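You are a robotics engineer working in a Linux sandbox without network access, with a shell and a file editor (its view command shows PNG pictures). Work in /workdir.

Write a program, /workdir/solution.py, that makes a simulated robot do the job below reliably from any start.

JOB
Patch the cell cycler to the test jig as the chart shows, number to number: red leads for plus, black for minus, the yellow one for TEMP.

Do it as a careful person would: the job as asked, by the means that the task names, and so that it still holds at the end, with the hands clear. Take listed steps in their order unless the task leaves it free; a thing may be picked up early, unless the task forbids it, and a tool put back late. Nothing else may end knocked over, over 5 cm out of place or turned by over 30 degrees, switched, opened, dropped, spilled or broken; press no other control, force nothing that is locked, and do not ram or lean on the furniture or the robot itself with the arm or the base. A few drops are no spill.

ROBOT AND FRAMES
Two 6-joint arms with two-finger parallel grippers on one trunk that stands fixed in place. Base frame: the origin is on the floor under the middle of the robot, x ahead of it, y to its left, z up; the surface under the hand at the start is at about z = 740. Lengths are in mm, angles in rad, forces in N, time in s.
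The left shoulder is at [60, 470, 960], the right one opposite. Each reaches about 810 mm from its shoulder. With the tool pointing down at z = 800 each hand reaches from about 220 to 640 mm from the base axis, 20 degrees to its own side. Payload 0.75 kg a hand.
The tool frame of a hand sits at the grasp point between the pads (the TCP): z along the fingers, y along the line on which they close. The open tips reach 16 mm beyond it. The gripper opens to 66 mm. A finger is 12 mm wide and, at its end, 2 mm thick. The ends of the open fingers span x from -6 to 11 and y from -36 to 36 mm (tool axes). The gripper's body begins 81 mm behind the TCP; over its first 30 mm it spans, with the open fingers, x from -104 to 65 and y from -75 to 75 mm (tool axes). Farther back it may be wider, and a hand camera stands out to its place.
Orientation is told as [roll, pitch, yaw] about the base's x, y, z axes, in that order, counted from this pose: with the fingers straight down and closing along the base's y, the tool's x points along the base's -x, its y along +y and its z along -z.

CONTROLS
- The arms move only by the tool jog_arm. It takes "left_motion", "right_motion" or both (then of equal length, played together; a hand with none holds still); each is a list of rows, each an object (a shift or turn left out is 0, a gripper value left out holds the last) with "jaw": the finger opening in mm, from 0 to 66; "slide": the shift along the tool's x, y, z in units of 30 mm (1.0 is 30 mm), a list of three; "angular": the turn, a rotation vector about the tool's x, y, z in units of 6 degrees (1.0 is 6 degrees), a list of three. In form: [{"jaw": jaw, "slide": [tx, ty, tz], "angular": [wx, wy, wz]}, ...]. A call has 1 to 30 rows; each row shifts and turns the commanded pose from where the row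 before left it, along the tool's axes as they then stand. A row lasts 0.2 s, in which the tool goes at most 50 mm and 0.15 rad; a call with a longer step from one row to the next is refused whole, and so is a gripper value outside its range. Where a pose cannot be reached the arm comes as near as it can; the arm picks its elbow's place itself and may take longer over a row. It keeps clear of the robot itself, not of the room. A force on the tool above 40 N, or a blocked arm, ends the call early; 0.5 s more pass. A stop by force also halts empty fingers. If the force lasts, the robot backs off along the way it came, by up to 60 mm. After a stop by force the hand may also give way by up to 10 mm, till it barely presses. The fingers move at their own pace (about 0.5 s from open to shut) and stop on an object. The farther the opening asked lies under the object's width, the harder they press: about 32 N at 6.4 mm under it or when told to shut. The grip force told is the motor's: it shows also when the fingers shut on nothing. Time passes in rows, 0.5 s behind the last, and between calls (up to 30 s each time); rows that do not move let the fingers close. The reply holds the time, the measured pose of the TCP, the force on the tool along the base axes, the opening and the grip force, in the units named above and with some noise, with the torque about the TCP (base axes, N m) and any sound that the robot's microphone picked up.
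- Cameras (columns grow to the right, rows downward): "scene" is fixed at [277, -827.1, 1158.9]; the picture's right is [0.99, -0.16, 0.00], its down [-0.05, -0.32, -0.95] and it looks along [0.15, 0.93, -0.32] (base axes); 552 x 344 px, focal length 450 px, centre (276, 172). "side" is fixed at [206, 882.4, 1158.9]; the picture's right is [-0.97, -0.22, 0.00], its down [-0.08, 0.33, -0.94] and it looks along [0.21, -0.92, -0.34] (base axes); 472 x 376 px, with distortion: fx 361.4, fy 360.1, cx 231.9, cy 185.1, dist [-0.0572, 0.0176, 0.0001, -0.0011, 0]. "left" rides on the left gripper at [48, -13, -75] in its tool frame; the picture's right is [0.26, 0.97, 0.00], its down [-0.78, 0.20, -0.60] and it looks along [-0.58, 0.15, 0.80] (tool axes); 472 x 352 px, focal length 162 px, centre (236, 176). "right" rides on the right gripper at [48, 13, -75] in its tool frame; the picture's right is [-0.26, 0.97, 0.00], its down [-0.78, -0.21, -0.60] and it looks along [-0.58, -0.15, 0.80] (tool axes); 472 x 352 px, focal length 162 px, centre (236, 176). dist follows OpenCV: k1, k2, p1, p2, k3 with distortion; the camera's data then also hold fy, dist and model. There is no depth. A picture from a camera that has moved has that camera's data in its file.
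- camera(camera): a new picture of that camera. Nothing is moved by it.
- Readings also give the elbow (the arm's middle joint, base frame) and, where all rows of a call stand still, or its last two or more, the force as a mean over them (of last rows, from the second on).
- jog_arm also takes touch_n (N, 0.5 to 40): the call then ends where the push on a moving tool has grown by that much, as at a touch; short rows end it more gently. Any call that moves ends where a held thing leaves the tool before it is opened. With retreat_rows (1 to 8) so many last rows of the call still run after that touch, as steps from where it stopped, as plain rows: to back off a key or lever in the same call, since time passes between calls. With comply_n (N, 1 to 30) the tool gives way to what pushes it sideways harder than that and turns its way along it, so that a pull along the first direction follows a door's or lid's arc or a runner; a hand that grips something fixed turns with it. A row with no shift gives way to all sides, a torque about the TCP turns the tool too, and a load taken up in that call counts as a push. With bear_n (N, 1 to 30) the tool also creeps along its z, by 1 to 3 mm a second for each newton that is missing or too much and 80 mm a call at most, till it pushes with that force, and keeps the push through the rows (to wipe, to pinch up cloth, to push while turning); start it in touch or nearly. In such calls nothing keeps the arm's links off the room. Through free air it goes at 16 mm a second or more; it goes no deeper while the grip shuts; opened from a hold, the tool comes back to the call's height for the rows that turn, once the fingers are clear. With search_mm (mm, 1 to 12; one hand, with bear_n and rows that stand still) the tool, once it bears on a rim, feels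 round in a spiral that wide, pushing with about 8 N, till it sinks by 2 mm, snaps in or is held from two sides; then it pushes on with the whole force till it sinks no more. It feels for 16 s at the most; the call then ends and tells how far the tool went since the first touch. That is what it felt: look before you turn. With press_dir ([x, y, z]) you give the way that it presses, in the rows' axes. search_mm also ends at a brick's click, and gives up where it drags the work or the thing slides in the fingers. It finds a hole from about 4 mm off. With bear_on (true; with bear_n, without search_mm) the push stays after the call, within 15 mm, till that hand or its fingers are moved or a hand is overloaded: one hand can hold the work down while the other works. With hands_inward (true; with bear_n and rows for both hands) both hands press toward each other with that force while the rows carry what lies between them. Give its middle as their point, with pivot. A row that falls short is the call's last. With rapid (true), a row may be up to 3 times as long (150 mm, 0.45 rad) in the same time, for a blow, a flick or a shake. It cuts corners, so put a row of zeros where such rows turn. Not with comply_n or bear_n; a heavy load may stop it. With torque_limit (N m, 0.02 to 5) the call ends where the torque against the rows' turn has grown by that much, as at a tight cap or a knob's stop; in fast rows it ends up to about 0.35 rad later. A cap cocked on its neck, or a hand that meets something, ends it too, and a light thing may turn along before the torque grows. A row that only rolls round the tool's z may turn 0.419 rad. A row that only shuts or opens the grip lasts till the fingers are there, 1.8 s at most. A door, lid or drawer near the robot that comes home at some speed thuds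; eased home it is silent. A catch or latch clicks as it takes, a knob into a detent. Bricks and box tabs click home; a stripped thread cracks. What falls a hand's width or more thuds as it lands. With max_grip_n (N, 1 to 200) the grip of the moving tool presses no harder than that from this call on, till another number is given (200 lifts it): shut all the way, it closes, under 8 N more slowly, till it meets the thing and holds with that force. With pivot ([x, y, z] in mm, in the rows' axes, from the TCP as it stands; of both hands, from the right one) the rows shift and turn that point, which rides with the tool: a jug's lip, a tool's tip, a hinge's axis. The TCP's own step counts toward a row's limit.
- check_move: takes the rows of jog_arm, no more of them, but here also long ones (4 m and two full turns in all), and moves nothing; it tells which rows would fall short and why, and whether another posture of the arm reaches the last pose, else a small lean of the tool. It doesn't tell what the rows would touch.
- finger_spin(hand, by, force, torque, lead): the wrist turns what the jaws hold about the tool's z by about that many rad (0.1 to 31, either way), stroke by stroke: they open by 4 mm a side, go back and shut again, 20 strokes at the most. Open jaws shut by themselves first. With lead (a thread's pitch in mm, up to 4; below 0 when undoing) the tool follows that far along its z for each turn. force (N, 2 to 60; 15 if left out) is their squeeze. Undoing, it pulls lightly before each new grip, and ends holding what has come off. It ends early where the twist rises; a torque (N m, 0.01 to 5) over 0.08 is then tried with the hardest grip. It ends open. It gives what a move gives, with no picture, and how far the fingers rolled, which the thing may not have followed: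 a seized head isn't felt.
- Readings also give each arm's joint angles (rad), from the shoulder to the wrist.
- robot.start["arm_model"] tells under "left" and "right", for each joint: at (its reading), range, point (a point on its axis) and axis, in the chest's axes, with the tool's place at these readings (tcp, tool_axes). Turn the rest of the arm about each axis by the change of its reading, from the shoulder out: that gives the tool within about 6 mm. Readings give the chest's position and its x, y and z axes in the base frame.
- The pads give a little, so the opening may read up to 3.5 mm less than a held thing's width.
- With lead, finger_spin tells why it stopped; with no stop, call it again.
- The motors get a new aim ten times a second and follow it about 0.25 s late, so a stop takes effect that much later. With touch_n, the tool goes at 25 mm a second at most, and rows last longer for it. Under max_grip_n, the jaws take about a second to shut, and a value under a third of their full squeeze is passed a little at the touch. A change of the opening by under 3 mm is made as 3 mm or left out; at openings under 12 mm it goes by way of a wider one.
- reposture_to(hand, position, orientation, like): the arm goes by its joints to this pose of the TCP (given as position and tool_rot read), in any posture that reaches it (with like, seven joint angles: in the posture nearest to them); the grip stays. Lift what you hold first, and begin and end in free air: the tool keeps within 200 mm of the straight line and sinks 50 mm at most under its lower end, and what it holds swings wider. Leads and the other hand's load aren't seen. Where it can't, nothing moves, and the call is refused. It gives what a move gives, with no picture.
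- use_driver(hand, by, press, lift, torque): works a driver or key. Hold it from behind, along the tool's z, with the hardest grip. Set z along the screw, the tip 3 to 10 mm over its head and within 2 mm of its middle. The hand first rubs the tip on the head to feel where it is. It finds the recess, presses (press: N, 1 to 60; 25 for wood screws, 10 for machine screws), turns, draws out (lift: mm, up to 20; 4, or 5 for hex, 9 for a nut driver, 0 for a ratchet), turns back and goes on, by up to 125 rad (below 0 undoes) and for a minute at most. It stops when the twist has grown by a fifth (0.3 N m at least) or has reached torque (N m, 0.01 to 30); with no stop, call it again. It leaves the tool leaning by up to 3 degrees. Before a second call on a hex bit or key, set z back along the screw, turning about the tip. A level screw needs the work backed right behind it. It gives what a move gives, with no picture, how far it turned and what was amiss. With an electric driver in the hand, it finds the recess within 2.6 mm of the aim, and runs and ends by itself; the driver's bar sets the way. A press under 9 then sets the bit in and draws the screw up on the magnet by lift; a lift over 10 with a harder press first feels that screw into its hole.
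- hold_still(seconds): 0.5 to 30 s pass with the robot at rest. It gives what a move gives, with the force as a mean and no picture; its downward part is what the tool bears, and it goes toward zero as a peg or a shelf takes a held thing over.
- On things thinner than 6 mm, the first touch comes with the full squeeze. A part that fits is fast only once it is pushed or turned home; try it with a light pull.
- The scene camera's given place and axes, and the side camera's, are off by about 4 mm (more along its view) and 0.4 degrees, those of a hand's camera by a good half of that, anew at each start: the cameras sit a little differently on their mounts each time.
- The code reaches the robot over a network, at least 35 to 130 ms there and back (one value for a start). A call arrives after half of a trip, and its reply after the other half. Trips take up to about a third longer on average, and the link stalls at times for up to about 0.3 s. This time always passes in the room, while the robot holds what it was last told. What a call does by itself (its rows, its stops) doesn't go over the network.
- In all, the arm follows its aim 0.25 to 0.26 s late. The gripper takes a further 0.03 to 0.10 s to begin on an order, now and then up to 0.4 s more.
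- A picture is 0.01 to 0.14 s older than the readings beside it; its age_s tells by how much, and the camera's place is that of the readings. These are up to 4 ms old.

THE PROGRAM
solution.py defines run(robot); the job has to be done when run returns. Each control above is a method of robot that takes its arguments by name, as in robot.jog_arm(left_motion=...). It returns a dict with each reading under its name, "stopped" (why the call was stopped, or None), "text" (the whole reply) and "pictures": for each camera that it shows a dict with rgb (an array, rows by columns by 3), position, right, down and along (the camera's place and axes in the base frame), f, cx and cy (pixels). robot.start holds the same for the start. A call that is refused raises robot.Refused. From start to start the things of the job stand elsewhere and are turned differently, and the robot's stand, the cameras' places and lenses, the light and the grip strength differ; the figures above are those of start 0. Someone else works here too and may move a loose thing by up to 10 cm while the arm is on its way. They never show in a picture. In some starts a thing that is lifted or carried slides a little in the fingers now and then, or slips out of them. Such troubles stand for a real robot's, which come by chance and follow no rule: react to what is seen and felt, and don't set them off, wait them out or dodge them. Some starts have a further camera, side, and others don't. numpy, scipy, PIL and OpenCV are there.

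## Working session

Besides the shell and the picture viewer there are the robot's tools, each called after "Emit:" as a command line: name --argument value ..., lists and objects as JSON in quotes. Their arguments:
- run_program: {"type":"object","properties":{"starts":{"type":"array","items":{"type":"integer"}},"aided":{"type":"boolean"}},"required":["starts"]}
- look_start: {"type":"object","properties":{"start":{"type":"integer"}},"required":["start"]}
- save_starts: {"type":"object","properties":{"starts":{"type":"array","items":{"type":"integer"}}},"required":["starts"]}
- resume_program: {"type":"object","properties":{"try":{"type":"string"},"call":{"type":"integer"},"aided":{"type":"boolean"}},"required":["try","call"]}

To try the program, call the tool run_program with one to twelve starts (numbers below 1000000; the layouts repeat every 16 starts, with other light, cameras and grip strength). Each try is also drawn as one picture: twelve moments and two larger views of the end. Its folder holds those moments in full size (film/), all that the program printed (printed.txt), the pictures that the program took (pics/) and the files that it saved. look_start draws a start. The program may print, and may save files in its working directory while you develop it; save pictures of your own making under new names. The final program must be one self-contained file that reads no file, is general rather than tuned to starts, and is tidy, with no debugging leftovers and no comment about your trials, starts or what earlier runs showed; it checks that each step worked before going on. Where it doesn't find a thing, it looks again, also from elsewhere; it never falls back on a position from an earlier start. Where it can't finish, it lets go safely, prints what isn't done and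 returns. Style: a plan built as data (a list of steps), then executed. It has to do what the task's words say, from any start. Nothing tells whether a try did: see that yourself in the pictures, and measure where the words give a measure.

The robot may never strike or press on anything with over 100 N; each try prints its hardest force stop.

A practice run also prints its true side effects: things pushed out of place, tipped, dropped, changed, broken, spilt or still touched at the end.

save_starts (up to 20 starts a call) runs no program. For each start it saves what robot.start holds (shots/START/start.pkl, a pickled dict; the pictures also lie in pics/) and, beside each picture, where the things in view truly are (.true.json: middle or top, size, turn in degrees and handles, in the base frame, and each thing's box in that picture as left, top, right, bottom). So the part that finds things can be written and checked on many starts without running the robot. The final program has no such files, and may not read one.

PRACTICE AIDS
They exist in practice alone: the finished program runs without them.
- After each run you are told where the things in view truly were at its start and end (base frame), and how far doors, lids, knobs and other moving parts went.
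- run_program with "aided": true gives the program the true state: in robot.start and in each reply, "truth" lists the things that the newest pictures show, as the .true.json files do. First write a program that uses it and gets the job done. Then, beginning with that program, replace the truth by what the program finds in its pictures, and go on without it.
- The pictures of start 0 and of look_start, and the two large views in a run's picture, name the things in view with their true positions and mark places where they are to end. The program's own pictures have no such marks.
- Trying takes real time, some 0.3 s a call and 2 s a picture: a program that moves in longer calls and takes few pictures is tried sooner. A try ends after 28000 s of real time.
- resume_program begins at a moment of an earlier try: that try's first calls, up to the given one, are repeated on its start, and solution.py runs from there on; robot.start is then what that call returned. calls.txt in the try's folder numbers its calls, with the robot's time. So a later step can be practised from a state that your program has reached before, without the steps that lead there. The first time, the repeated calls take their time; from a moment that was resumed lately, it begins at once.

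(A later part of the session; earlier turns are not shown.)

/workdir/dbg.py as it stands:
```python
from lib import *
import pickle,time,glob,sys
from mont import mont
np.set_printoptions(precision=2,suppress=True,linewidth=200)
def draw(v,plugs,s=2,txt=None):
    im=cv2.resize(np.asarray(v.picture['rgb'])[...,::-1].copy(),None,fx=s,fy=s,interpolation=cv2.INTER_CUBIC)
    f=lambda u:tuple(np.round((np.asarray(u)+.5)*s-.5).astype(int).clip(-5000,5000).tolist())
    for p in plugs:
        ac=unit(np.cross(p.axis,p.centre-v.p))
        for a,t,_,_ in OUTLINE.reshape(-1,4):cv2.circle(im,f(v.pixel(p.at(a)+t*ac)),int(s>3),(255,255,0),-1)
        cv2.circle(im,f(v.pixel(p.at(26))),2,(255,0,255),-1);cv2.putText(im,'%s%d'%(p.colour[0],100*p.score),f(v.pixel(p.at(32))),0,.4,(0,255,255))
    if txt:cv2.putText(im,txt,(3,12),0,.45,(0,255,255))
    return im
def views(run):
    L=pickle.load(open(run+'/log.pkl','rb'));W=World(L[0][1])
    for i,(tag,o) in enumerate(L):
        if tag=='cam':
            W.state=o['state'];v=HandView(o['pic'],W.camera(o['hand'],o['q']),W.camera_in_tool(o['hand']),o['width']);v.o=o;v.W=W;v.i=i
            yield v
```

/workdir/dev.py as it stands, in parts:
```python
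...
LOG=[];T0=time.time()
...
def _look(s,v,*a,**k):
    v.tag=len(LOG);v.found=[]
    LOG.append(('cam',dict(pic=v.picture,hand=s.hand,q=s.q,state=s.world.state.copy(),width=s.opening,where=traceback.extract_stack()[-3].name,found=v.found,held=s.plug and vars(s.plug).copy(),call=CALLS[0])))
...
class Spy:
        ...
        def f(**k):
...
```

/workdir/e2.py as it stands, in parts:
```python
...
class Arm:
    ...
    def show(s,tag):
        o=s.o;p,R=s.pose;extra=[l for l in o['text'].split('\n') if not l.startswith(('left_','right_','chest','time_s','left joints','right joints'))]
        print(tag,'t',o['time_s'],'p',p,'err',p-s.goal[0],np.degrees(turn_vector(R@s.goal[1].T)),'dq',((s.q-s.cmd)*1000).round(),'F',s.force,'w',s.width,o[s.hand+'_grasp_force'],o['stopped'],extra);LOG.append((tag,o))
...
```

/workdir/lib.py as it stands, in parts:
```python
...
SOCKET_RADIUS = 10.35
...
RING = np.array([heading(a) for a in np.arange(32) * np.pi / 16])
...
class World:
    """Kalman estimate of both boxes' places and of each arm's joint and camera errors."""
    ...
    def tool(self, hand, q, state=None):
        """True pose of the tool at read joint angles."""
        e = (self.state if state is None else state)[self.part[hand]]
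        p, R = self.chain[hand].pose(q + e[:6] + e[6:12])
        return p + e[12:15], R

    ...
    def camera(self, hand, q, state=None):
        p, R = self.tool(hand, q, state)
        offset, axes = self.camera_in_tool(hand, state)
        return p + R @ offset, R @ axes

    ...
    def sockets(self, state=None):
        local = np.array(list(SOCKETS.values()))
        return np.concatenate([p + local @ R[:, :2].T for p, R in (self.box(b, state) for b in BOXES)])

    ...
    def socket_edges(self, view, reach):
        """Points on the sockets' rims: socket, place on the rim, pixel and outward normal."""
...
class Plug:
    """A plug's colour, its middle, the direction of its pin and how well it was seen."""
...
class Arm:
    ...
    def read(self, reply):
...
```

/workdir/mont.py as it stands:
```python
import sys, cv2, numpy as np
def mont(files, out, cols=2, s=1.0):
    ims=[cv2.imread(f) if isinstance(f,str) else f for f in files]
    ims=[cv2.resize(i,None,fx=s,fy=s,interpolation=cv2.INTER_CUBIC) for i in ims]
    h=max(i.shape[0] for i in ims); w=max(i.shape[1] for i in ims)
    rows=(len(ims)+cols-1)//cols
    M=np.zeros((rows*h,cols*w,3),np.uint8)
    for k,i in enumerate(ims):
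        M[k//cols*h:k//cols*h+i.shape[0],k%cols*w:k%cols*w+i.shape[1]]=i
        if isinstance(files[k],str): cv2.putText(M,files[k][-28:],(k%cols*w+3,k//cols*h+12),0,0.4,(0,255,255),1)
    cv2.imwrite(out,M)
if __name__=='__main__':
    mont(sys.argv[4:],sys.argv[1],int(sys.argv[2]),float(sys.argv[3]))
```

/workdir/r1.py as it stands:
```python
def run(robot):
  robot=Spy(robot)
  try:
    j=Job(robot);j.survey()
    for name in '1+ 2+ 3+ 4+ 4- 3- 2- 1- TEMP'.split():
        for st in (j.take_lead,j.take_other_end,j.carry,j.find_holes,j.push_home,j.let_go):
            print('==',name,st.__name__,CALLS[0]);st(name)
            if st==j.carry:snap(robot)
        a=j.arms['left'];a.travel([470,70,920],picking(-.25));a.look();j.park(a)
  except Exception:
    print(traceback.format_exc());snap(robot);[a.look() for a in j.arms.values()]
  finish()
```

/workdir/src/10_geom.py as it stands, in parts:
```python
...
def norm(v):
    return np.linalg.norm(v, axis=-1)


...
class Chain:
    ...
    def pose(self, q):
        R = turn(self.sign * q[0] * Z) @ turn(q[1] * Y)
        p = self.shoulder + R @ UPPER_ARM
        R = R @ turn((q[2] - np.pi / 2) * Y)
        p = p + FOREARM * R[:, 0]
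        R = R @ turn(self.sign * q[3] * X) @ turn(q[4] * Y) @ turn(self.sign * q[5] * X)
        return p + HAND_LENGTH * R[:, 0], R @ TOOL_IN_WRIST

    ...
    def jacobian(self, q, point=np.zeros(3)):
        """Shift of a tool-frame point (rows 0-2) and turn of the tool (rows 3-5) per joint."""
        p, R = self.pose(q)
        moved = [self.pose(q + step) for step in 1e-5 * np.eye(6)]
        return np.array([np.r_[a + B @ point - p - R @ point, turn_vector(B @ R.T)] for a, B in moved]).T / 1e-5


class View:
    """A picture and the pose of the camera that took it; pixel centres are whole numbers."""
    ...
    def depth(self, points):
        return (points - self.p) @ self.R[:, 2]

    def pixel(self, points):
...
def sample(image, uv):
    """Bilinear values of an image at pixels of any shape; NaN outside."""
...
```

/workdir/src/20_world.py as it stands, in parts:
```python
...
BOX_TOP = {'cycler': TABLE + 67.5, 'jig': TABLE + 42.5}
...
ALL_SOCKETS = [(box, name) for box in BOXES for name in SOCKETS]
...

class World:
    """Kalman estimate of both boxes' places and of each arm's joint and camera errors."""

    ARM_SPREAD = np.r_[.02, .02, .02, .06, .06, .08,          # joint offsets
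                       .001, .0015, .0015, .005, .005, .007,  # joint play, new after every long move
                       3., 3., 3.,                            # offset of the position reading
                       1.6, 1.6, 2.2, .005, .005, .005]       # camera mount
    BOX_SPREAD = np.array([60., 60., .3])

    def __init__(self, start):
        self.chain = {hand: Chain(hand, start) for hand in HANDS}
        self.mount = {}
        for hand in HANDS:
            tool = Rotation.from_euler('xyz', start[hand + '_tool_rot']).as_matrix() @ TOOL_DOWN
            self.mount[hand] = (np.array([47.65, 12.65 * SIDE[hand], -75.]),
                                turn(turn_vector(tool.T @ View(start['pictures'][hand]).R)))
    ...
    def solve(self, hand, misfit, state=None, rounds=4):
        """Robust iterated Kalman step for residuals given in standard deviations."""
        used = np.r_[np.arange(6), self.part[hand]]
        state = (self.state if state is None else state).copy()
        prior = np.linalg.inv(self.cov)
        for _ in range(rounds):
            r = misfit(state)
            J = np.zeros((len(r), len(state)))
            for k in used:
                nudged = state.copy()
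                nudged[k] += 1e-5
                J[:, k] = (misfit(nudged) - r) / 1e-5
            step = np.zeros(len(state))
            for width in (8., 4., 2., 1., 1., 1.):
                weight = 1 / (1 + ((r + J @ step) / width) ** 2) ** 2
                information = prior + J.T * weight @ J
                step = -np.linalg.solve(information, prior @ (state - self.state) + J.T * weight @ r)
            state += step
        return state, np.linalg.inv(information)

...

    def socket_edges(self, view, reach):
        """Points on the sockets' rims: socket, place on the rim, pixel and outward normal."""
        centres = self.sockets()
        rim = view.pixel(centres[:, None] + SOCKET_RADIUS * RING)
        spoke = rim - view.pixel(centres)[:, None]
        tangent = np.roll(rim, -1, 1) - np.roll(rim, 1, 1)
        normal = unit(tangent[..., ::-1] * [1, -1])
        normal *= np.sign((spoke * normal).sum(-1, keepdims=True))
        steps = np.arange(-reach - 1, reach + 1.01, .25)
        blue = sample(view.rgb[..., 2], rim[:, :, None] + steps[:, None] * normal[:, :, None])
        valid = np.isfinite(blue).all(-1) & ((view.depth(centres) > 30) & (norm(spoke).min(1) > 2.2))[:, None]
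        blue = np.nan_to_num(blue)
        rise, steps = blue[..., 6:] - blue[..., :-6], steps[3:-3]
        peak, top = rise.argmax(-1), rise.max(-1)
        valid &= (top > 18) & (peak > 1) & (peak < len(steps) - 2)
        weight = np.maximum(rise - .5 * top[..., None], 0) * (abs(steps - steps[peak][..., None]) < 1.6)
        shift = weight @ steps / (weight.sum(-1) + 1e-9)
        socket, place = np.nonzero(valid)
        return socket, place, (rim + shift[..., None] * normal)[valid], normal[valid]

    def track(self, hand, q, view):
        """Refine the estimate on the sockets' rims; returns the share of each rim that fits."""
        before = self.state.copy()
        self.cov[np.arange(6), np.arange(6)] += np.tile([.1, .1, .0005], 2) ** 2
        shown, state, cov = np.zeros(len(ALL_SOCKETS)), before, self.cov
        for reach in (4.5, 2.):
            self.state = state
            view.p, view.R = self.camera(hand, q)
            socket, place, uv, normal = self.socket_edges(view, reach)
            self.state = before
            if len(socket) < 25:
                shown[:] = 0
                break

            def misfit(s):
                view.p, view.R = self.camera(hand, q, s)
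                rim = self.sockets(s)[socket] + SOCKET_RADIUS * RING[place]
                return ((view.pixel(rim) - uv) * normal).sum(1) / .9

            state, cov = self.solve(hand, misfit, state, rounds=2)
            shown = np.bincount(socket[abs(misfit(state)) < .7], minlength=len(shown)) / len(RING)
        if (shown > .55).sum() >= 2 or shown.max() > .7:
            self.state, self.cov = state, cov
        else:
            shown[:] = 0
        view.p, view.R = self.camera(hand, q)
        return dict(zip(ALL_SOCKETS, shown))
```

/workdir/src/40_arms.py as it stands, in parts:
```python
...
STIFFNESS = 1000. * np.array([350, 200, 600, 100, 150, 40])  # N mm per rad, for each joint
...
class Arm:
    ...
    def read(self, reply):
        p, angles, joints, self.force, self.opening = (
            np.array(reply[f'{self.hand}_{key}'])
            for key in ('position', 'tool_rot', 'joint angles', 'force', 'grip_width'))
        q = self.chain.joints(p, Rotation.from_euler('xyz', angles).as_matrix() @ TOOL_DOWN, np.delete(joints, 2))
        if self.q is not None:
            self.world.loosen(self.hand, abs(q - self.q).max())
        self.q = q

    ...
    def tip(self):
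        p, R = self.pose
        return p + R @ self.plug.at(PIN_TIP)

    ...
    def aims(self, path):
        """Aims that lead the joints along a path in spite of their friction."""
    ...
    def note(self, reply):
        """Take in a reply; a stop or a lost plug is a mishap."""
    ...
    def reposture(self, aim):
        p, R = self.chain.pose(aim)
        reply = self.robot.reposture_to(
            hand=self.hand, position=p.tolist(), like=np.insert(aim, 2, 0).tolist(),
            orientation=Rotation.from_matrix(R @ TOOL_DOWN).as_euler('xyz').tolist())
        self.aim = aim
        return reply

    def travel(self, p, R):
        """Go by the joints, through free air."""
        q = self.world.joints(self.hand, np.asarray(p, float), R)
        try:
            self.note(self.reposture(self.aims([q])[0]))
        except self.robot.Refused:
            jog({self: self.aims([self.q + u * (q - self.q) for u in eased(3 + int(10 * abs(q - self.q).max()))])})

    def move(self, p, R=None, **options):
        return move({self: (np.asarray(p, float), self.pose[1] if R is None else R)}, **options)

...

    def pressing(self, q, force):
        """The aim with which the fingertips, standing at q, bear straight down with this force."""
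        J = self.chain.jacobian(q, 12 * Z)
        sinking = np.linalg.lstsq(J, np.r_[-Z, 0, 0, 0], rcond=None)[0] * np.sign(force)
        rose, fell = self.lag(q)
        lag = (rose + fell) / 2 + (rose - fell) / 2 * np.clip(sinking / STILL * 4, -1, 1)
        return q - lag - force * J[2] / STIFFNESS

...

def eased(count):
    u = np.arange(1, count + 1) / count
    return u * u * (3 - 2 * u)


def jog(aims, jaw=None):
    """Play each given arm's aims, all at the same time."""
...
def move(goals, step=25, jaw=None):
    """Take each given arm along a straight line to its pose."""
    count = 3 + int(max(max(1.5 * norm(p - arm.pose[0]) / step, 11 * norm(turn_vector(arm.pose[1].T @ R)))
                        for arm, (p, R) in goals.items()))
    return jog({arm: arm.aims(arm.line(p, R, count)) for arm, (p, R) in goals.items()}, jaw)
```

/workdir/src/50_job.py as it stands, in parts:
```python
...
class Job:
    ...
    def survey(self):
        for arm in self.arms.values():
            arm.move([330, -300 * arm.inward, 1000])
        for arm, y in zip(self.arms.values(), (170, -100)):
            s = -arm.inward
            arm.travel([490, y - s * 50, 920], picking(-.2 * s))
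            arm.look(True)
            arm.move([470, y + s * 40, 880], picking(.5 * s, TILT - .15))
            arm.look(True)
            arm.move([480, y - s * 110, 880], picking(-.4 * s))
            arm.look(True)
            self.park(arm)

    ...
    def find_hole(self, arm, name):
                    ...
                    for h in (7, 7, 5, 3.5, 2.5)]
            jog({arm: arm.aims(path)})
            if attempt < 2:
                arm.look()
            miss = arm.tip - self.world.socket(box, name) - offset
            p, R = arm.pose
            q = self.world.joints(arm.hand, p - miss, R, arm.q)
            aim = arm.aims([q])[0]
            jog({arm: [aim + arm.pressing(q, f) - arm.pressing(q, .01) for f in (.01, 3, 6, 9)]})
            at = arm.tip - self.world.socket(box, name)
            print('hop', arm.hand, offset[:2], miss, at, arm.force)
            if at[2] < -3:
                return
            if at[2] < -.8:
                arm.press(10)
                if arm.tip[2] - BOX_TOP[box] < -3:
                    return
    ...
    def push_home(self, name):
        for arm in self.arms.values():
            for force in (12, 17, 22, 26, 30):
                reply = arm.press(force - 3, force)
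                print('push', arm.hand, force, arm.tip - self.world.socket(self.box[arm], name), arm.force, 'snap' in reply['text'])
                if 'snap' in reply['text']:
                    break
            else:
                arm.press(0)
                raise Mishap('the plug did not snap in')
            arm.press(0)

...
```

```bash
cd /workdir; cat runs/010_start*/printed.txt | grep -v '^$' | cut -c1-200 | head -120
```

```text
== 1+ take_lead 16
  lying 19 [([433, 202, 746], -1, 1.16), ([432, 169, 746], -1, 1.15), ([432, 2, 746], 0, 1.14), ([432, -32, 746], -1, 1.12), ([420, 337, 746], -6, 1.2), ([417, 304, 746], -5, 1.17)]
  lying 21 [([433, 2, 746], 0, 1.22)]
  lying 23 [([433, 2, 746], 0, 1.22)]
  grip left (array([12. ,  0. ,  9.6,  0. ,  0.3]), 1.26) 10.4
== 1+ take_other_end 28
  REFUSED reposture_to it found no way there; nothing moved
  hang 32 [386.6  40.8 831.5] [26.6  0.8 -3.5] [-0.3  0.8] 1.36
  hang 34 [379.2  39.4 835.6] [-7.5 -1.4  4.1] [-0.2  0.5] 1.4
  hang 36 [376.8  38.1 835.5] [-2.3 -1.3 -0. ] [-0.3  0.9] 1.42
  hang 38 [375.6  38.  836.1] [-1.3 -0.1  0.5] [-0.2  0.8] 1.42
  grip right (array([9.7, 0. , 5.8, 0. , 0.4]), 1.42) 10.4
== 1+ carry 39
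== 1+ find_holes 45
  check 46 left (array([12.9,  1.1,  9.6,  0.4,  0.3]), 0.9) 10.4
hop left [0. 0.] [-2.6 -0.  -0.5] [-0.   1.4 -1.3] [-9.7  3.7 11.7]
hop left [ 0.  -0.5] [0.4 1.3 2.7] [ 0.9 -0.2 -1.2] [-7.1  4.8 12. ]
hop left [-1.2 -0.2] [-0.5  0.7  3.6] [-1.2 -0.4 -1.4] [-7.9  3.6 10. ]
hop left [2.5 0. ] [ 5.  -0.7  5.8] [ 3.1  0.8 -2. ] [ 4.7 -0.2 12. ]
  check 61 right (array([ 9.7,  1.3,  5.8, -0. ,  0.4]), 0.8) 10.4
hop right [0. 0.] [ 4.2 -0.9  3.9] [-1.8  0.5 -1.8] [ 2.6  3.2 -0.3]
hop right [0.5 0. ] [-1.6  3.2  5.7] [ 1.1 -1.4 -2.5] [-7.6 -7.1 14.8]
hop right [0.2 0.2] [-1.   1.7  2. ] [-0.2 -0.8 -2.7] [-7.  -8.  14.2]
hop right [0.8 0.8] [ 0.3 -1.5  1.1] [ 2.6 -0.7 -2.7] [-6.5 -7.8 11. ]
== 1+ push_home 75
push left 12 [  4.3   1.1 -10.5] [-14.6   5.1  18.5] False
push left 17 [  5.6   1.1 -10.9] [-18.6   6.6  24.2] False
push left 22 [  6.    1.1 -11.1] [-22.2   8.4  29.5] False
push left 26 [  6.3   1.4 -11.6] [-16.5   6.7  33.2] False
push left 30 [  6.6   1.4 -14.7] [-9.5  4.8 32.5] False
Traceback (most recent call last):
  File "solution.py", line 893, in run
    print('==',name,st.__name__,CALLS[0]);st(name)
                                          ~~^^^^^^
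  File "solution.py", line 834, in push_home
    raise Mishap('the plug did not snap in')
<run_path>.Mishap: the plug did not snap in
real s 137
```

```bash
cd /workdir; cat > show.py <<'E'
from dbg import *
# show.py run cols scale idx... (c suffix: crop round the fingers)
run=glob.glob('runs/'+sys.argv[1]+'*')[0];L=pickle.load(open(run+'/log.pkl','rb'));W=World(L[0][1]);ims=[]
if len(sys.argv)==2:
    print(' '.join('%d:%s'%(i,(o['hand'][0]+'.'+o['where'][:9]) if t=='cam' else o['name']) for i,(t,o) in enumerate(L) if t in('cam','fixed')));sys.exit()
s=float(sys.argv[3]);sel=[]
for a in sys.argv[4:]:
    c=a.endswith('!');a=a.rstrip('!')
    if a.lstrip('-').isdigit():
        a=int(a);sel.append(([i for i,(t,o) in enumerate(L) if t in('cam','fixed')][a] if a<0 else a,c))
    else:sel+=[(i,c) for i,(t,o) in enumerate(L) if t in('cam','fixed') and a in (o.get('where'),o.get('name'))]
for i,c in sel:
    t,o=L[i]
    if t=='cam':
        W.state=o['state'];v=View(o['pic'],W.camera(o['hand'],o['q']));P=[Plug(**p) for p in o['found']]
        if o['held']:
            p,R=W.tool(o['hand'],o['q']);h=o['held'];P.append(Plug(h['colour'],p+R@h['centre'],R@h['axis'],h['score']))
    else:v=View(o['pic']);P=[]
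    if c:
        im=draw(v,P,s*3);im=im[int(80*3*s):int(197*3*s),int(157*3*s):int(314*3*s)].copy();cv2.putText(im,str(i),(3,12),0,.45,(0,255,255))
    else:im=draw(v,P,s,str(i))
    ims.append(im)
mont(ims,'v/m.png',int(sys.argv[2]),1)
E
python show.py 010; python show.py 010 3 1.2 32 38 scene side 46! 61! -2 -1 -2! -1!
```

```text
4:l.survey 6:l.survey 8:l.survey 11:r.survey 13:r.survey 15:r.survey 19:l.take_lead 21:l.pick 23:l.pick 25:l.pick 32:r.take_othe 34:r.take_othe 36:r.take_othe 38:r.take_othe 44:scene 45:side 46:l.check_gri 48:l.find_hole 52:l.find_hole 61:r.check_gri 63:r.find_hole 67:r.find_hole 82:scene 83:side 84:l.run 85:r.run
```

View /workdir/v/m.png

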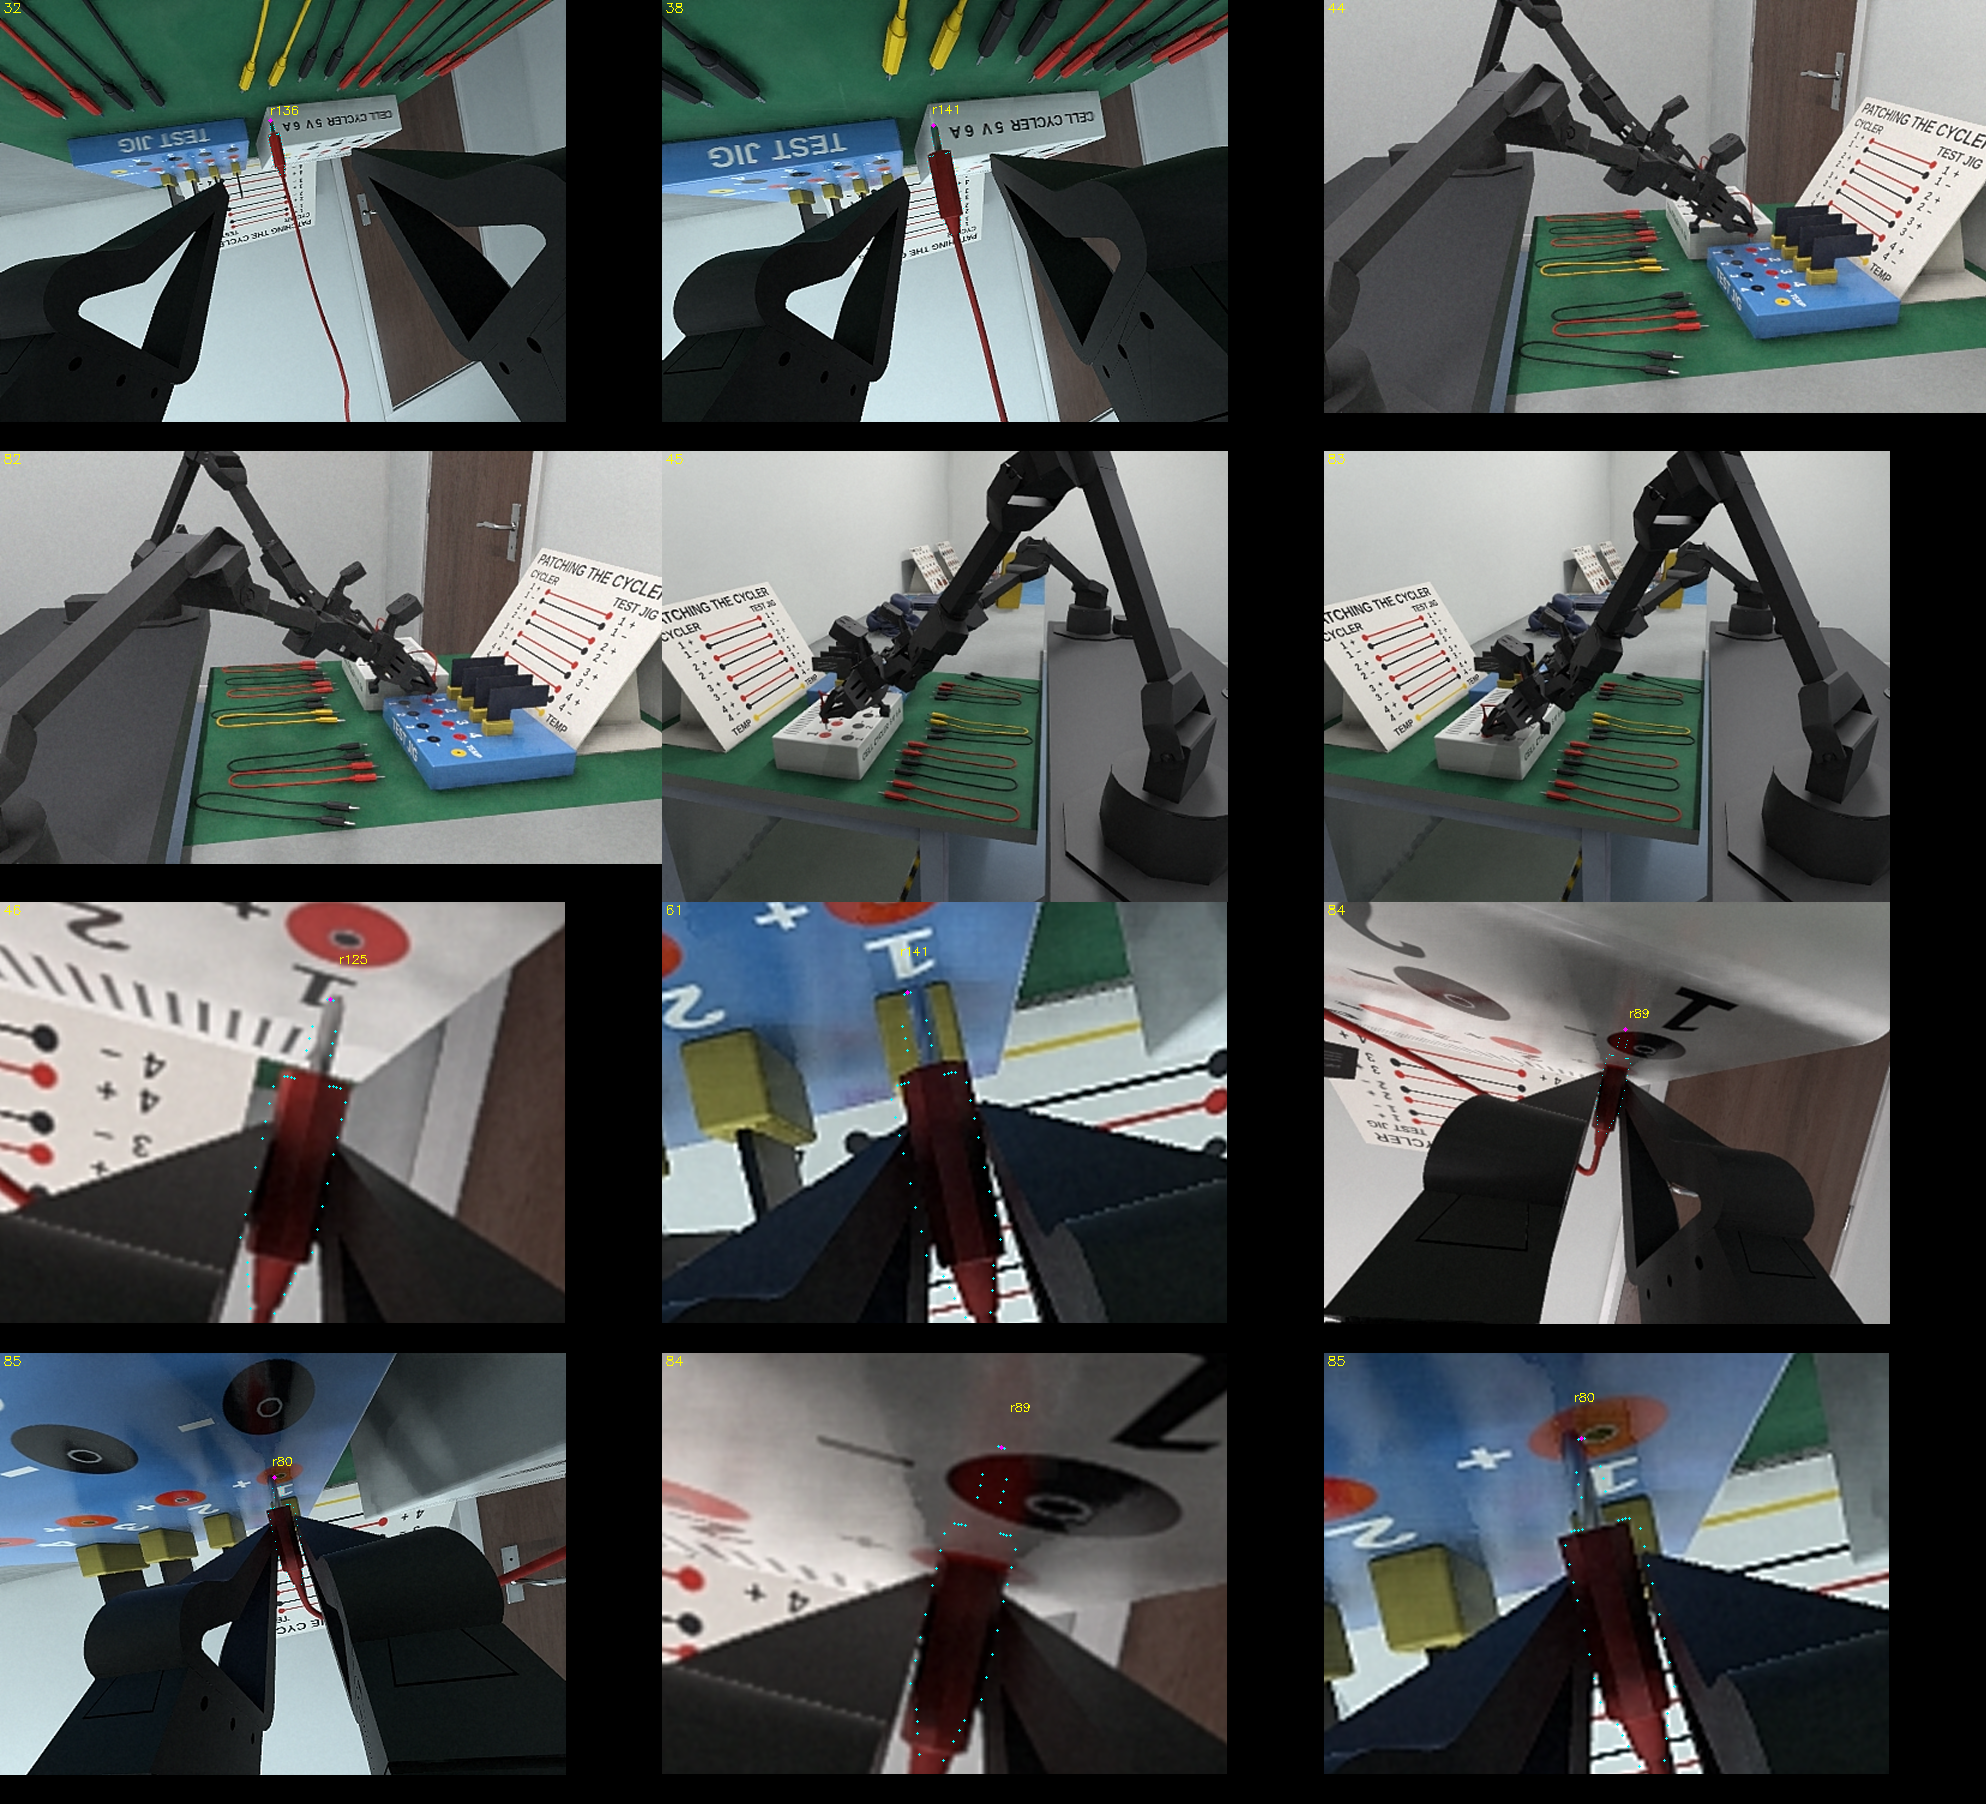

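```bash
cd /workdir; python - <<'E'
s=open('show.py').read()
s=s.replace("    if c:\n        im=draw(v,P,s*3)","    v.W=W if t=='cam' else None\n    if c:\n        im=draw(v,P,s*3)")
open('show.py','w').write(s)
s=open('dbg.py').read()
s=s.replace("    if txt:","    if getattr(v,'W',None):\n        for c in v.W.sockets():\n            if v.depth(c)>20:\n                for u in v.pixel(c+SOCKET_RADIUS*RING[::2]):cv2.circle(im,f(u),int(s>3),(0,255,0),-1)\n    if txt:")
open('dbg.py','w').write(s)
E
cat > t4.py <<'E'
from dbg import *
for v in views('runs/010_start0'):
    W=v.W;h=v.o['hand'];e=W.state[W.part[h]];s,pl,uv,n=W.socket_edges(v,2.)
    print(v.i,h,W.state[:6].round(2),(e[:12]*1000).round(),e[12:18].round(1),np.bincount(s,minlength=18))
E
python t4.py | cut -c1-260 | sed 's/  */ /g'; python show.py 010 3 1.3 48 52! 61 63 67 67!
```

```text
4 left [538.09 214.62 0.03 575.68 -55.51 0.06] [ -2. 0. -2. -30. -28. 6. -0. 0. -0. -0. -0. 0.] [-0.1 0. -0.4 -0.1 -0. 0.2] [32 32 32 32 0 0 0 32 32 32 32 32 32 32 32 32 32 32]
6 left [542.51 211.77 0.01 573.56 -59.14 0.04] [ -5. 1. -1. -20. -42. -22. -0. -0. 0. 0. 1. 0.] [-0.1 0. -0. 0.8 -0.4 1.1] [21 32 32 32 32 32 32 25 32 32 32 26 7 17 11 0 5 0]
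8 left [542.41 212.13 0.01 573.42 -58.7 0.04] [ -5. 0. -0. -19. -41. -23. 0. 0. -0. -0. -0. -0.] [-0.1 0. -0.1 0.9 -0.5 1.2] [ 0 10 32 32 0 0 13 15 32 32 32 32 32 32 32 32 32 32]
11 right [539.99 208.47 -0. 569.04 -62.52 0.03] [ -6. 0. -5. 31. -37. 88. -0. 0. -0. 0. -0. 1.] [ 0.4 0.2 -0.1 0.1 -0.1 0.2] [32 32 32 32 32 32 32 32 32 32 32 32 32 32 32 31 32 32]
13 right [539.74 208.51 -0. 568.32 -62.52 0.03] [ -6. 1. -7. 32. -36. 90. -0. 0. 0. 0. -1. 1.] [ 0.4 -0.1 -0.5 -0.2 -0.5 -0.3] [ 0 0 0 0 0 0 0 0 0 32 32 32 32 16 32 32 32 32]
15 right [539.65 208.7 -0. 568.01 -62.24 0.03] [ -5. 2. -7. 32. -36. 91. 0. -0. 0. 1. 0. -1.] [ 0.4 -0.4 -0.4 -0.3 -0.7 -0.3] [32 32 32 32 32 32 32 32 32 32 32 32 32 32 32 27 22 26]
19 left [538.43 209.13 -0. 567.56 -61.72 0.03] [ 5. -2. 3. -19. -40. -20. -0. -0. -0. -0. 1. 0.] [-0.5 0.7 0.2 1. -0.7 1.3] [ 0 0 0 0 0 0 0 13 9 16 32 17 0 32 32 32 0 0]
21 left [538.38 209.21 -0. 567.49 -61.64 0.03] [ 4. -3. 4. -17. -41. -22. 0. 0. 0. 1. 0. -1.] [-0.5 0.7 0.1 1. -0.6 1.3] [ 0 0 0 0 0 0 0 0 0 0 0 0 0 0 19 32 32 7]
23 left [538.38 209.21 -0. 567.49 -61.64 0.03] [ 4. -3. 4. -17. -41. -22. 0. 0. 0. 1. 0. -1.] [-0.5 0.7 0.1 1. -0.6 1.3] [0 0 0 0 0 0 0 0 0 0 0 0 0 0 0 0 0 0]
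25 left [538.38 209.21 -0. 567.49 -61.64 0.03] [ 4. -3. 4. -17. -41. -22. 0. 0. 0. 1. 0. -1.] [-0.5 0.7 0.1 1. -0.6 1.3] [0 0 0 0 0 0 0 0 0 0 0 0 0 0 0 0 0 0]
32 right [538.38 209.21 -0. 567.49 -61.64 0.03] [ -4. 1. -7. 32. -36. 90. 0. -0. 0. 0. 0. -0.] [ 0.4 -0.6 -0.4 -0.3 -0.8 -0.4] [0 0 0 0 0 0 0 0 0 0 0 0 0 0 0 0 0 0]
34 right [538.38 209.21 -0. 567.49 -61.64 0.03] [ -4. 1. -7. 32. -36. 90. 0. -0. 0. 0. 0. -0.] [ 0.4 -0.6 -0.4 -0.3 -0.8 -0.4] [0 0 0 0 0 0 0 0 0 0 0 0 0 0 0 0 0 0]
36 right [538.38 209.21 -0. 567.49 -61.64 0.03] [ -4. 1. -7. 32. -36. 90. 0. -0. 0. 0. 0. -0.] [ 0.4 -0.6 -0.4 -0.3 -0.8 -0.4] [0 0 0 0 0 0 0 0 0 0 0 0 0 0 0 0 0 0]
38 right [538.38 209.21 -0. 567.49 -61.64 0.03] [ -4. 1. -7. 32. -36. 90. 0. -0. 0. 0. 0. -0.] [ 0.4 -0.6 -0.4 -0.3 -0.8 -0.4] [0 0 0 0 0 0 0 0 0 0 0 0 0 0 0 0 0 0]
46 left [537.82 209.52 -0. 567.32 -61.3 0.03] [ 5. -4. 4. -19. -42. -19. 0. 0. -0. -1. -2. 0.] [-0.5 0.8 -0.5 1.1 -1. 1.2] [32 32 32 8 30 11 0 0 0 0 0 0 0 0 0 0 0 0]
48 left [537.83 209.7 -0. 567.27 -61.18 0.03] [ 5. -4. 4. -18. -41. -20. 0. 0. -0. -1. -2. 0.] [-0.5 0.7 -0.4 1. -1.1 1.1] [30 32 32 5 32 24 5 0 0 0 0 0 0 0 0 0 0 0]
52 left [537.78 209.74 -0. 567.26 -61.15 0.03] [ 5. -4. 4. -18. -41. -19. 0. 0. -0. -1. -1. 1.] [-0.5 0.7 -0.4 1. -1.2 1.1] [32 32 32 5 32 17 0 0 0 0 0 0 0 0 0 0 0 0]
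61 right [537.78 209.74 -0. 567.26 -61.15 0.03] [ -3. 2. -7. 32. -37. 90. 0. -0. 0. 0. 0. -0.] [ 0.5 -0.7 -0.4 -0.3 -0.8 -0.4] [0 0 0 0 0 0 0 0 0 9 8 7 2 3 1 0 0 0]
63 right [537.78 209.74 -0. 567.26 -61.15 0.03] [ -3. 2. -7. 32. -37. 90. 0. -0. 0. 0. 0. -0.] [ 0.5 -0.7 -0.4 -0.3 -0.8 -0.4] [ 0 0 0 0 0 0 0 0 0 13 10 10 1 4 1 0 0 0]
67 right [537.78 209.74 -0. 567.26 -61.15 0.03] [ -3. 2. -7. 32. -37. 90. 0. -0. 0. 0. 0. -0.] [ 0.5 -0.7 -0.4 -0.3 -0.8 -0.4] [ 0 0 0 0 0 0 0 0 0 13 9 11 1 4 1 0 0 0]
84 left [537.88 209.69 -0. 567.27 -61.17 0.03] [ 5. -3. 5. -19. -42. -18. 0. -0. 0. -1. -1. 1.] [-0.5 0.7 -0.2 1. -1.1 1.1] [19 32 32 0 32 32 0 0 0 0 0 0 0 0 0 0 0 0]
85 right [538.41 210.43 0. 568.42 -60.32 0.04] [ -5. 3. -10. 32. -36. 84. 0. -1. -0. -2. 1. -2.] [ 0.5 -0.5 -0.1 -0.5 -1.5 -0.1] [ 0 0 0 0 0 0 0 0 0 25 30 32 15 16 18 0 0 0]
```

View /workdir/v/m.png

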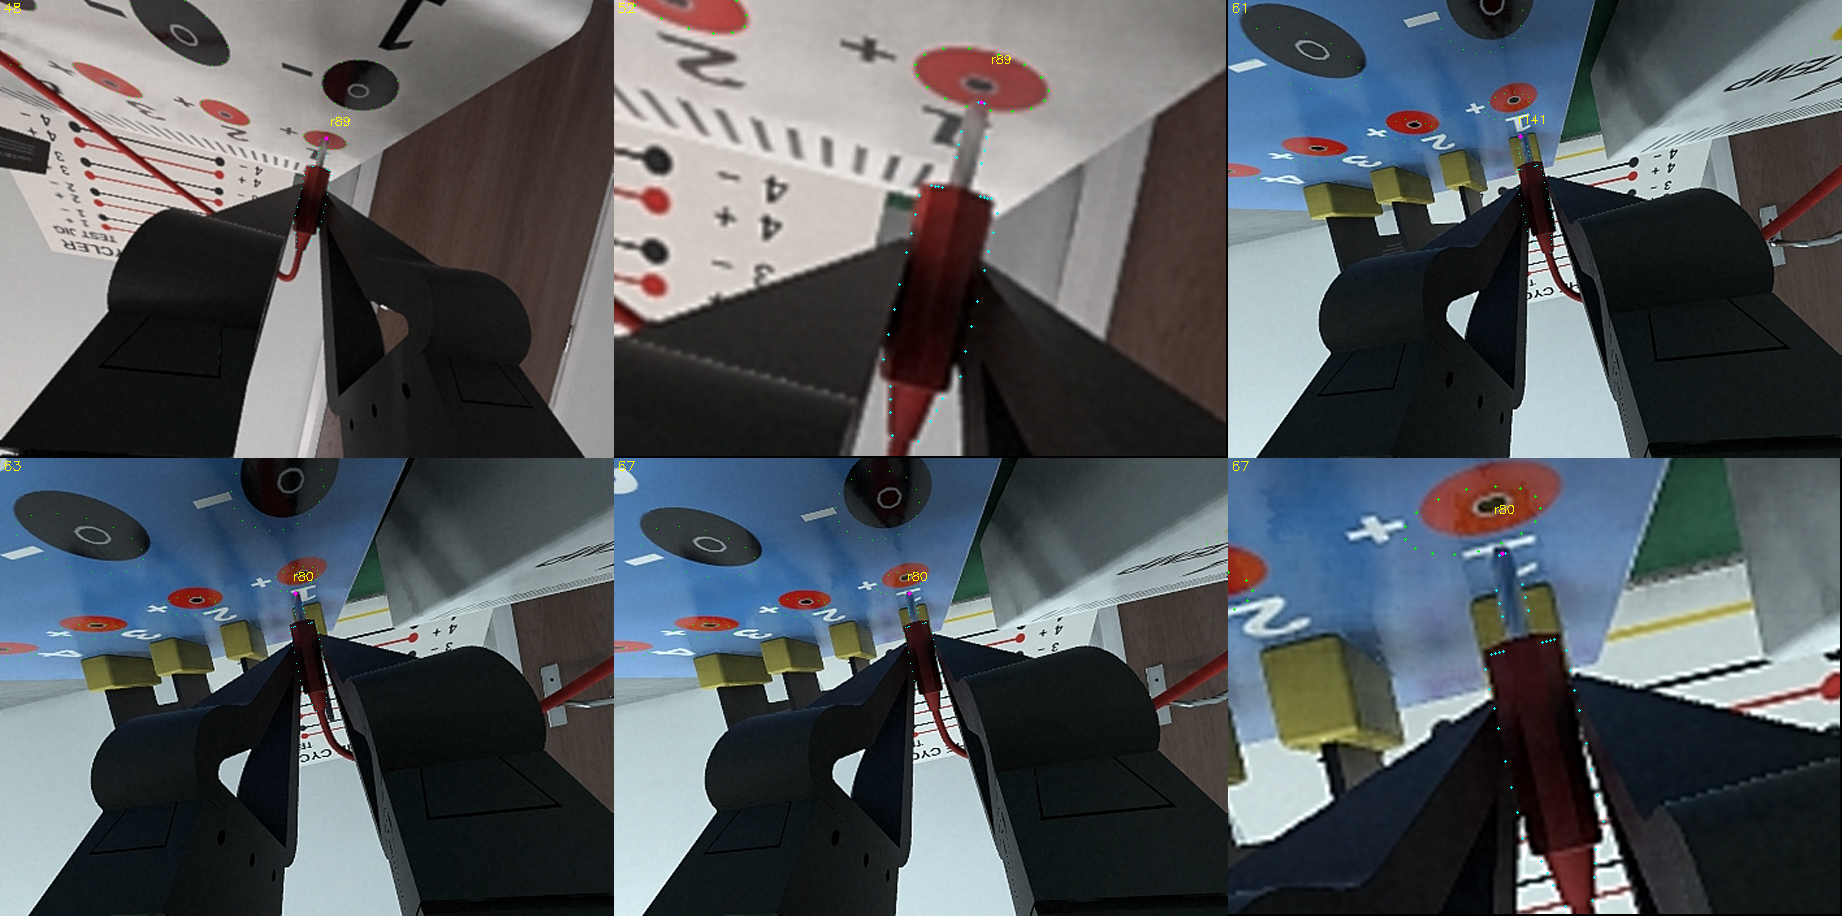

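```bash
cd /workdir; cat > t5.py <<'E'
from dbg import *
import re
st=pickle.load(open('shots/0/start.pkl','rb'));W=World(st);ch=W.chain['left']
for run in ('005','006'):
    L=[(t,o) for t,o in pickle.load(open(f'runs/{run}_start0/log.pkl','rb')) if t!='cam']
    lines=[l for l in open(f'runs/{run}_start0/printed.txt') if ' dq [' in l]
    T=[];D=[]
    for (t,o),l in zip(L,lines):
        dq=np.array(re.search(r'dq \[(.*?)\]',l).group(1).split(),float);q=np.delete(o['left_joint angles'],2)
        if o['left_position'][0]<520:continue
        J=ch.jacobian(q);tau=J[:3].T@o['left_force']/1000+J[3:].T@o['left_wrist_torque'];T.append(tau);D.append(dq)
        if t=='push' and run=='005' and len(T)>36:print(l[:170].strip()[12:], tau)
    T=np.array(T);D=np.array(D)
    print(run,len(T),'lever',ch.jacobian(q,12*Z)[2] )
    for j in range(6):
        a=np.polyfit(D[:,j],T[:,j],1);print(j,'K',round(a[0]*1000),'dq0',round(-a[1]/a[0],1),'res',np.std(T[:,j]-np.polyval(a,D[:,j])).round(2))
E
python t5.py
```

```text
p [555.83 259.02 843.24] err [ 0.61 -1.08  5.62] [-0.17 -0.61  0.04] dq [  6. -23.  -8.   4.   3.  -8.] F [-1.3 -0.6 13.7] w 10.4 31.9 None [] [ 0.64 -7.14 -4.09 -0.95  1.35  0.06]
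p [555.74 259.05 843.19] err [ 0.52 -1.05  5.57] [-0.17 -0.89  0.18] dq [  8. -29.  -9.  -5.  11.   1.] F [-1.5 -0.8 16.2] w 10.4 32.0 None [] [ 0.8  -8.35 -4.76 -1.15  1.59  0.01]
p [555.7  258.94 843.04] err [ 0.48 -1.16  5.42] [ 0.02 -0.96  0.11] dq [  9. -36. -10.  -8.  17.  -0.] F [-1.8  0.9 19.1] w 10.4 32.0 None [] [ 0.05 -9.9  -5.44 -1.3   2.27  0.03]
p [555.72 258.9  842.91] err [ 0.51 -1.2   5.29] [-0.05 -0.96 -0.11] dq [  7. -45. -10. -18.  16.   4.] F [-2.4  0.4 22.1] w 10.4 31.6 None [] [  0.32 -11.26  -6.12  -1.44   2.53  -0.02]
p [555.84 258.91 842.93] err [ 0.62 -1.19  5.31] [ 0.1  -1.06 -0.12] dq [  8. -52. -12. -22.  21.   4.] F [-2.9 -1.1 25.7] w 10.4 32.1 None [] [  1.06 -13.45  -7.65  -1.84   3.03   0.05]
p [555.78 258.94 842.88] err [ 0.57 -1.16  5.26] [ 0.02 -1.12 -0.17] dq [  7. -60. -12. -29.  24.   9.] F [-2.2  0.2 29.8] w 10.4 32.2 None [] [  0.15 -15.57  -8.87  -1.95   3.8    0.13]
p [555.84 258.89 842.87] err [ 0.63 -1.21  5.25] [ 0.07 -1.11 -0.31] dq [  6. -68. -13. -34.  25.   9.] F [-2.7 -1.2 30.7] w 10.4 32.2 None [] [  0.95 -16.06  -9.26  -2.13   3.73   0.07]
p [555.95 258.85 842.86] err [ 0.73 -1.25  5.24] [ 0.16 -1.1  -0.34] dq [  6. -76. -16. -36.  28.   6.] F [-5.2  3.  34.9] w 10.4 32.3 None [] [ -0.4  -17.76  -9.09  -2.07   4.51   0.02]
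p [556.09 259.   842.78] err [ 0.87 -1.1   5.16] [ 0.27 -0.94 -0.22] dq [  7. -84. -20. -27.  30.  -4.] F [-6.3  1.6 36.5] w 10.4 31.8 None [] [  0.37 -18.77  -9.72  -2.32   4.77   0.03]
p [556.45 259.21 842.54] err [ 1.24 -0.89  4.92] [-0.05 -0.96 -0.03] dq [  5. -91. -22. -31.  32.   2.] F [-1.3 -1.5 37.1] w 10.4 31.8 None [] [  0.75 -19.81 -11.93  -2.71   4.64   0.19]
005 48 lever [   0.   -449.85 -326.39  -63.46  -37.      0.  ]
0 K 78 dq0 2.9 res 0.54
1 K 169 dq0 18.3 res 1.62
2 K 281 dq0 9.8 res 1.63
3 K 46 dq0 4.6 res 0.54
4 K 110 dq0 -5.2 res 0.78
5 K 1 dq0 -5.0 res 0.05
006 40 lever [  -0.   -451.37 -325.95  -63.76  -36.71   -0.  ]
0 K 99 dq0 2.5 res 0.53
1 K 159 dq0 18.2 res 1.51
2 K 260 dq0 10.3 res 1.39
3 K 40 dq0 4.0 res 0.48
4 K 89 dq0 -8.3 res 0.81
5 K 1 dq0 -12.2 res 0.05
```

```bash
cd /workdir; cat > ed.py <<'E'
def sub(f,a,b,n=1):
    s=open(f).read();assert s.count(a)>=1,(f,a);assert n==0 or s.count(a)==n,(f,a,s.count(a));open(f,'w').write(s.replace(a,b))
def cut(f,a,z,b):
    s=open(f).read();i=s.index(a);j=s.index(z,i+1) if z else len(s);open(f,'w').write(s[:i]+b+s[j:])
G,Wd,P,A,J='src/10_geom.py','src/20_world.py','src/30_plugs.py','src/40_arms.py','src/50_job.py'
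E
python - <<'E'
from ed import *
cut(Wd,"    def track(",None,'''    def best_shift(self, view):
        """The shift of the camera, by up to a centimetre, that lays the sockets best on the picture."""
        centres = self.sockets()
        centres = centres[(view.depth(centres) > 30) & np.isfinite(sample(view.rgb[..., 2], view.pixel(centres)))]
        centres = centres[np.argsort(norm(centres - view.p))[:6]]
        shifts = np.mgrid[-10:11:2., -10:11:2., -8:9:1.].reshape(3, -1).T
        inner, outer = (sample(view.rgb[..., 2], view.pixel(centres[:, None] + radius * RING[::2] - shifts[:, None, None]))
                        for radius in (SOCKET_RADIUS - 2.5, SOCKET_RADIUS + 2.5))
        rise = np.nan_to_num(np.clip((outer - inner) / (outer + 20) * 3, -1, 1)).mean(-1)
        return shifts[((np.maximum(rise, 0) ** 2).sum(1) - norm(shifts) / 60).argmax()]

    def track(self, hand, q, view):
        """Refine the estimate on the sockets' rims; returns the share of each rim that fits."""
        self.cov[np.arange(6), np.arange(6)] += np.tile([.1, .1, .0005], 2) ** 2
        shown, state, cov = np.zeros(len(ALL_SOCKETS)), self.state, self.cov
        view.p = view.p + self.best_shift(view)
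        for reach in (3.5, 2.):
            socket, place, uv, normal = socket_edges(view, self.sockets(state), reach)
            if len(socket) < 25:
                shown[:] = 0
                break

            def misfit(s):
                view.p, view.R = self.camera(hand, q, s)
                rim = self.sockets(s)[socket] + SOCKET_RADIUS * RING[place]
                return ((view.pixel(rim) - uv) * normal).sum(1) / .9

            state, cov = self.solve(hand, misfit, state, rounds=2)
            shown = np.bincount(socket[abs(misfit(state)) < .8], minlength=len(shown)) / len(RING)
        if (shown > .55).sum() >= 2 or shown.max() > .7:
            self.state, self.cov = state, cov
        else:
            shown[:] = 0
        view.p, view.R = self.camera(hand, q)
        return dict(zip(ALL_SOCKETS, shown))


''')
s=open(Wd).read();i=s.index("    def socket_edges(");j=s.index("    def best_shift(")
f=''.join(l[4:] if l.strip() else l for l in s[i:j].splitlines(True)).replace("self, view, reach","view, centres, reach").replace("    centres = self.sockets()\n","")
s=s[:i]+s[j:];s=s.replace("class World:",f+"\nclass World:");open(Wd,'w').write(s)
sub(Wd,"for width in (8., 4., 2., 1., 1., 1.):","for width in (20., 8., 4., 2., 1., 1., 1.):")
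cut(Wd,"    ARM_SPREAD =","    BOX_SPREAD",'''    ARM_SPREAD = np.r_[.02, .02, .02, .06, .06, .08,        # joint offsets
                       .002, .003, .003, .008, .008, .01,   # joint play, new after every long move
                       3., 3., 3.,                          # offset of the position reading
                       1.6, 1.6, 2.2, .005, .005, .005]     # camera mount
''')
cut(A,"    def pressing(","def eased(",'''    def bearing(self, force):
        """The change of aim with which the fingertips bear down by this much more."""
        return -force * self.chain.jacobian(self.q, 10 * Z)[2] / STIFFNESS

    def press(self, force):
        """Set the motors' torques so that the fingertips bear straight down with this force."""
        torques = self.chain.jacobian(self.q).T @ np.r_[self.force, 1000 * self.torque]
        change = torques / STIFFNESS + self.bearing(force)
        return jog({self: [self.aim + u * change for u in (.6, 1)]})


''')
sub(A,"p, angles, joints, self.force, self.opening","p, angles, joints, self.force, self.torque, self.opening")
sub(A,"'force', 'grip_width'","'force', 'wrist_torque', 'grip_width'")
cut(A,"        try:\n            self.note(self.reposture","    def move(",'''        if min(q[4], self.q[4]) < .25:
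            with suppress(self.robot.Refused):
                return self.note(self.reposture(self.aims([q])[0]))
        steps = eased(3 + int(8 * abs(q - self.q).max() + norm(p - self.pose[0]) / 50))
        return jog({self: self.aims([self.q + u * (q - self.q) for u in steps])})

''')
sub(J,"            arm.move([330, -300 * arm.inward, 1000])","            arm.note(arm.reposture(arm.q))\n            arm.move([330, -300 * arm.inward, 1000])")
cut(J,"            jog({arm: [aim + arm.pressing","            bias +=",'''            jog({arm: [aim + arm.bearing(f) for f in (0, 3, 6, 8)]})
            at = arm.tip - self.world.socket(box, name)
            print('hop', arm.hand, offset[:2], miss, at, arm.force)
            if at[2] > -4:
                arm.press(10)
                print('   ', arm.tip - self.world.socket(box, name), arm.force)
            if arm.tip[2] - BOX_TOP[box] < -4:
                return
''')
sub(J,"for force in (12, 17, 22, 26, 30):","for force in (10, 14, 18, 21, 24, 26, 28):")
sub(J,"arm.press(force - 3, force)","arm.press(force)")
sub('dev.py',"    v.tag=len(LOG);","    if traceback.extract_stack()[-3].name in('find_hole','check_grip'):print('  rims',len(LOG),{k[1]:round(float(x),1) for k,x in v.rims.items() if x>.3})\n    v.tag=len(LOG);")
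E
sh mk.sh r1.py
```

```text
(no output)
```

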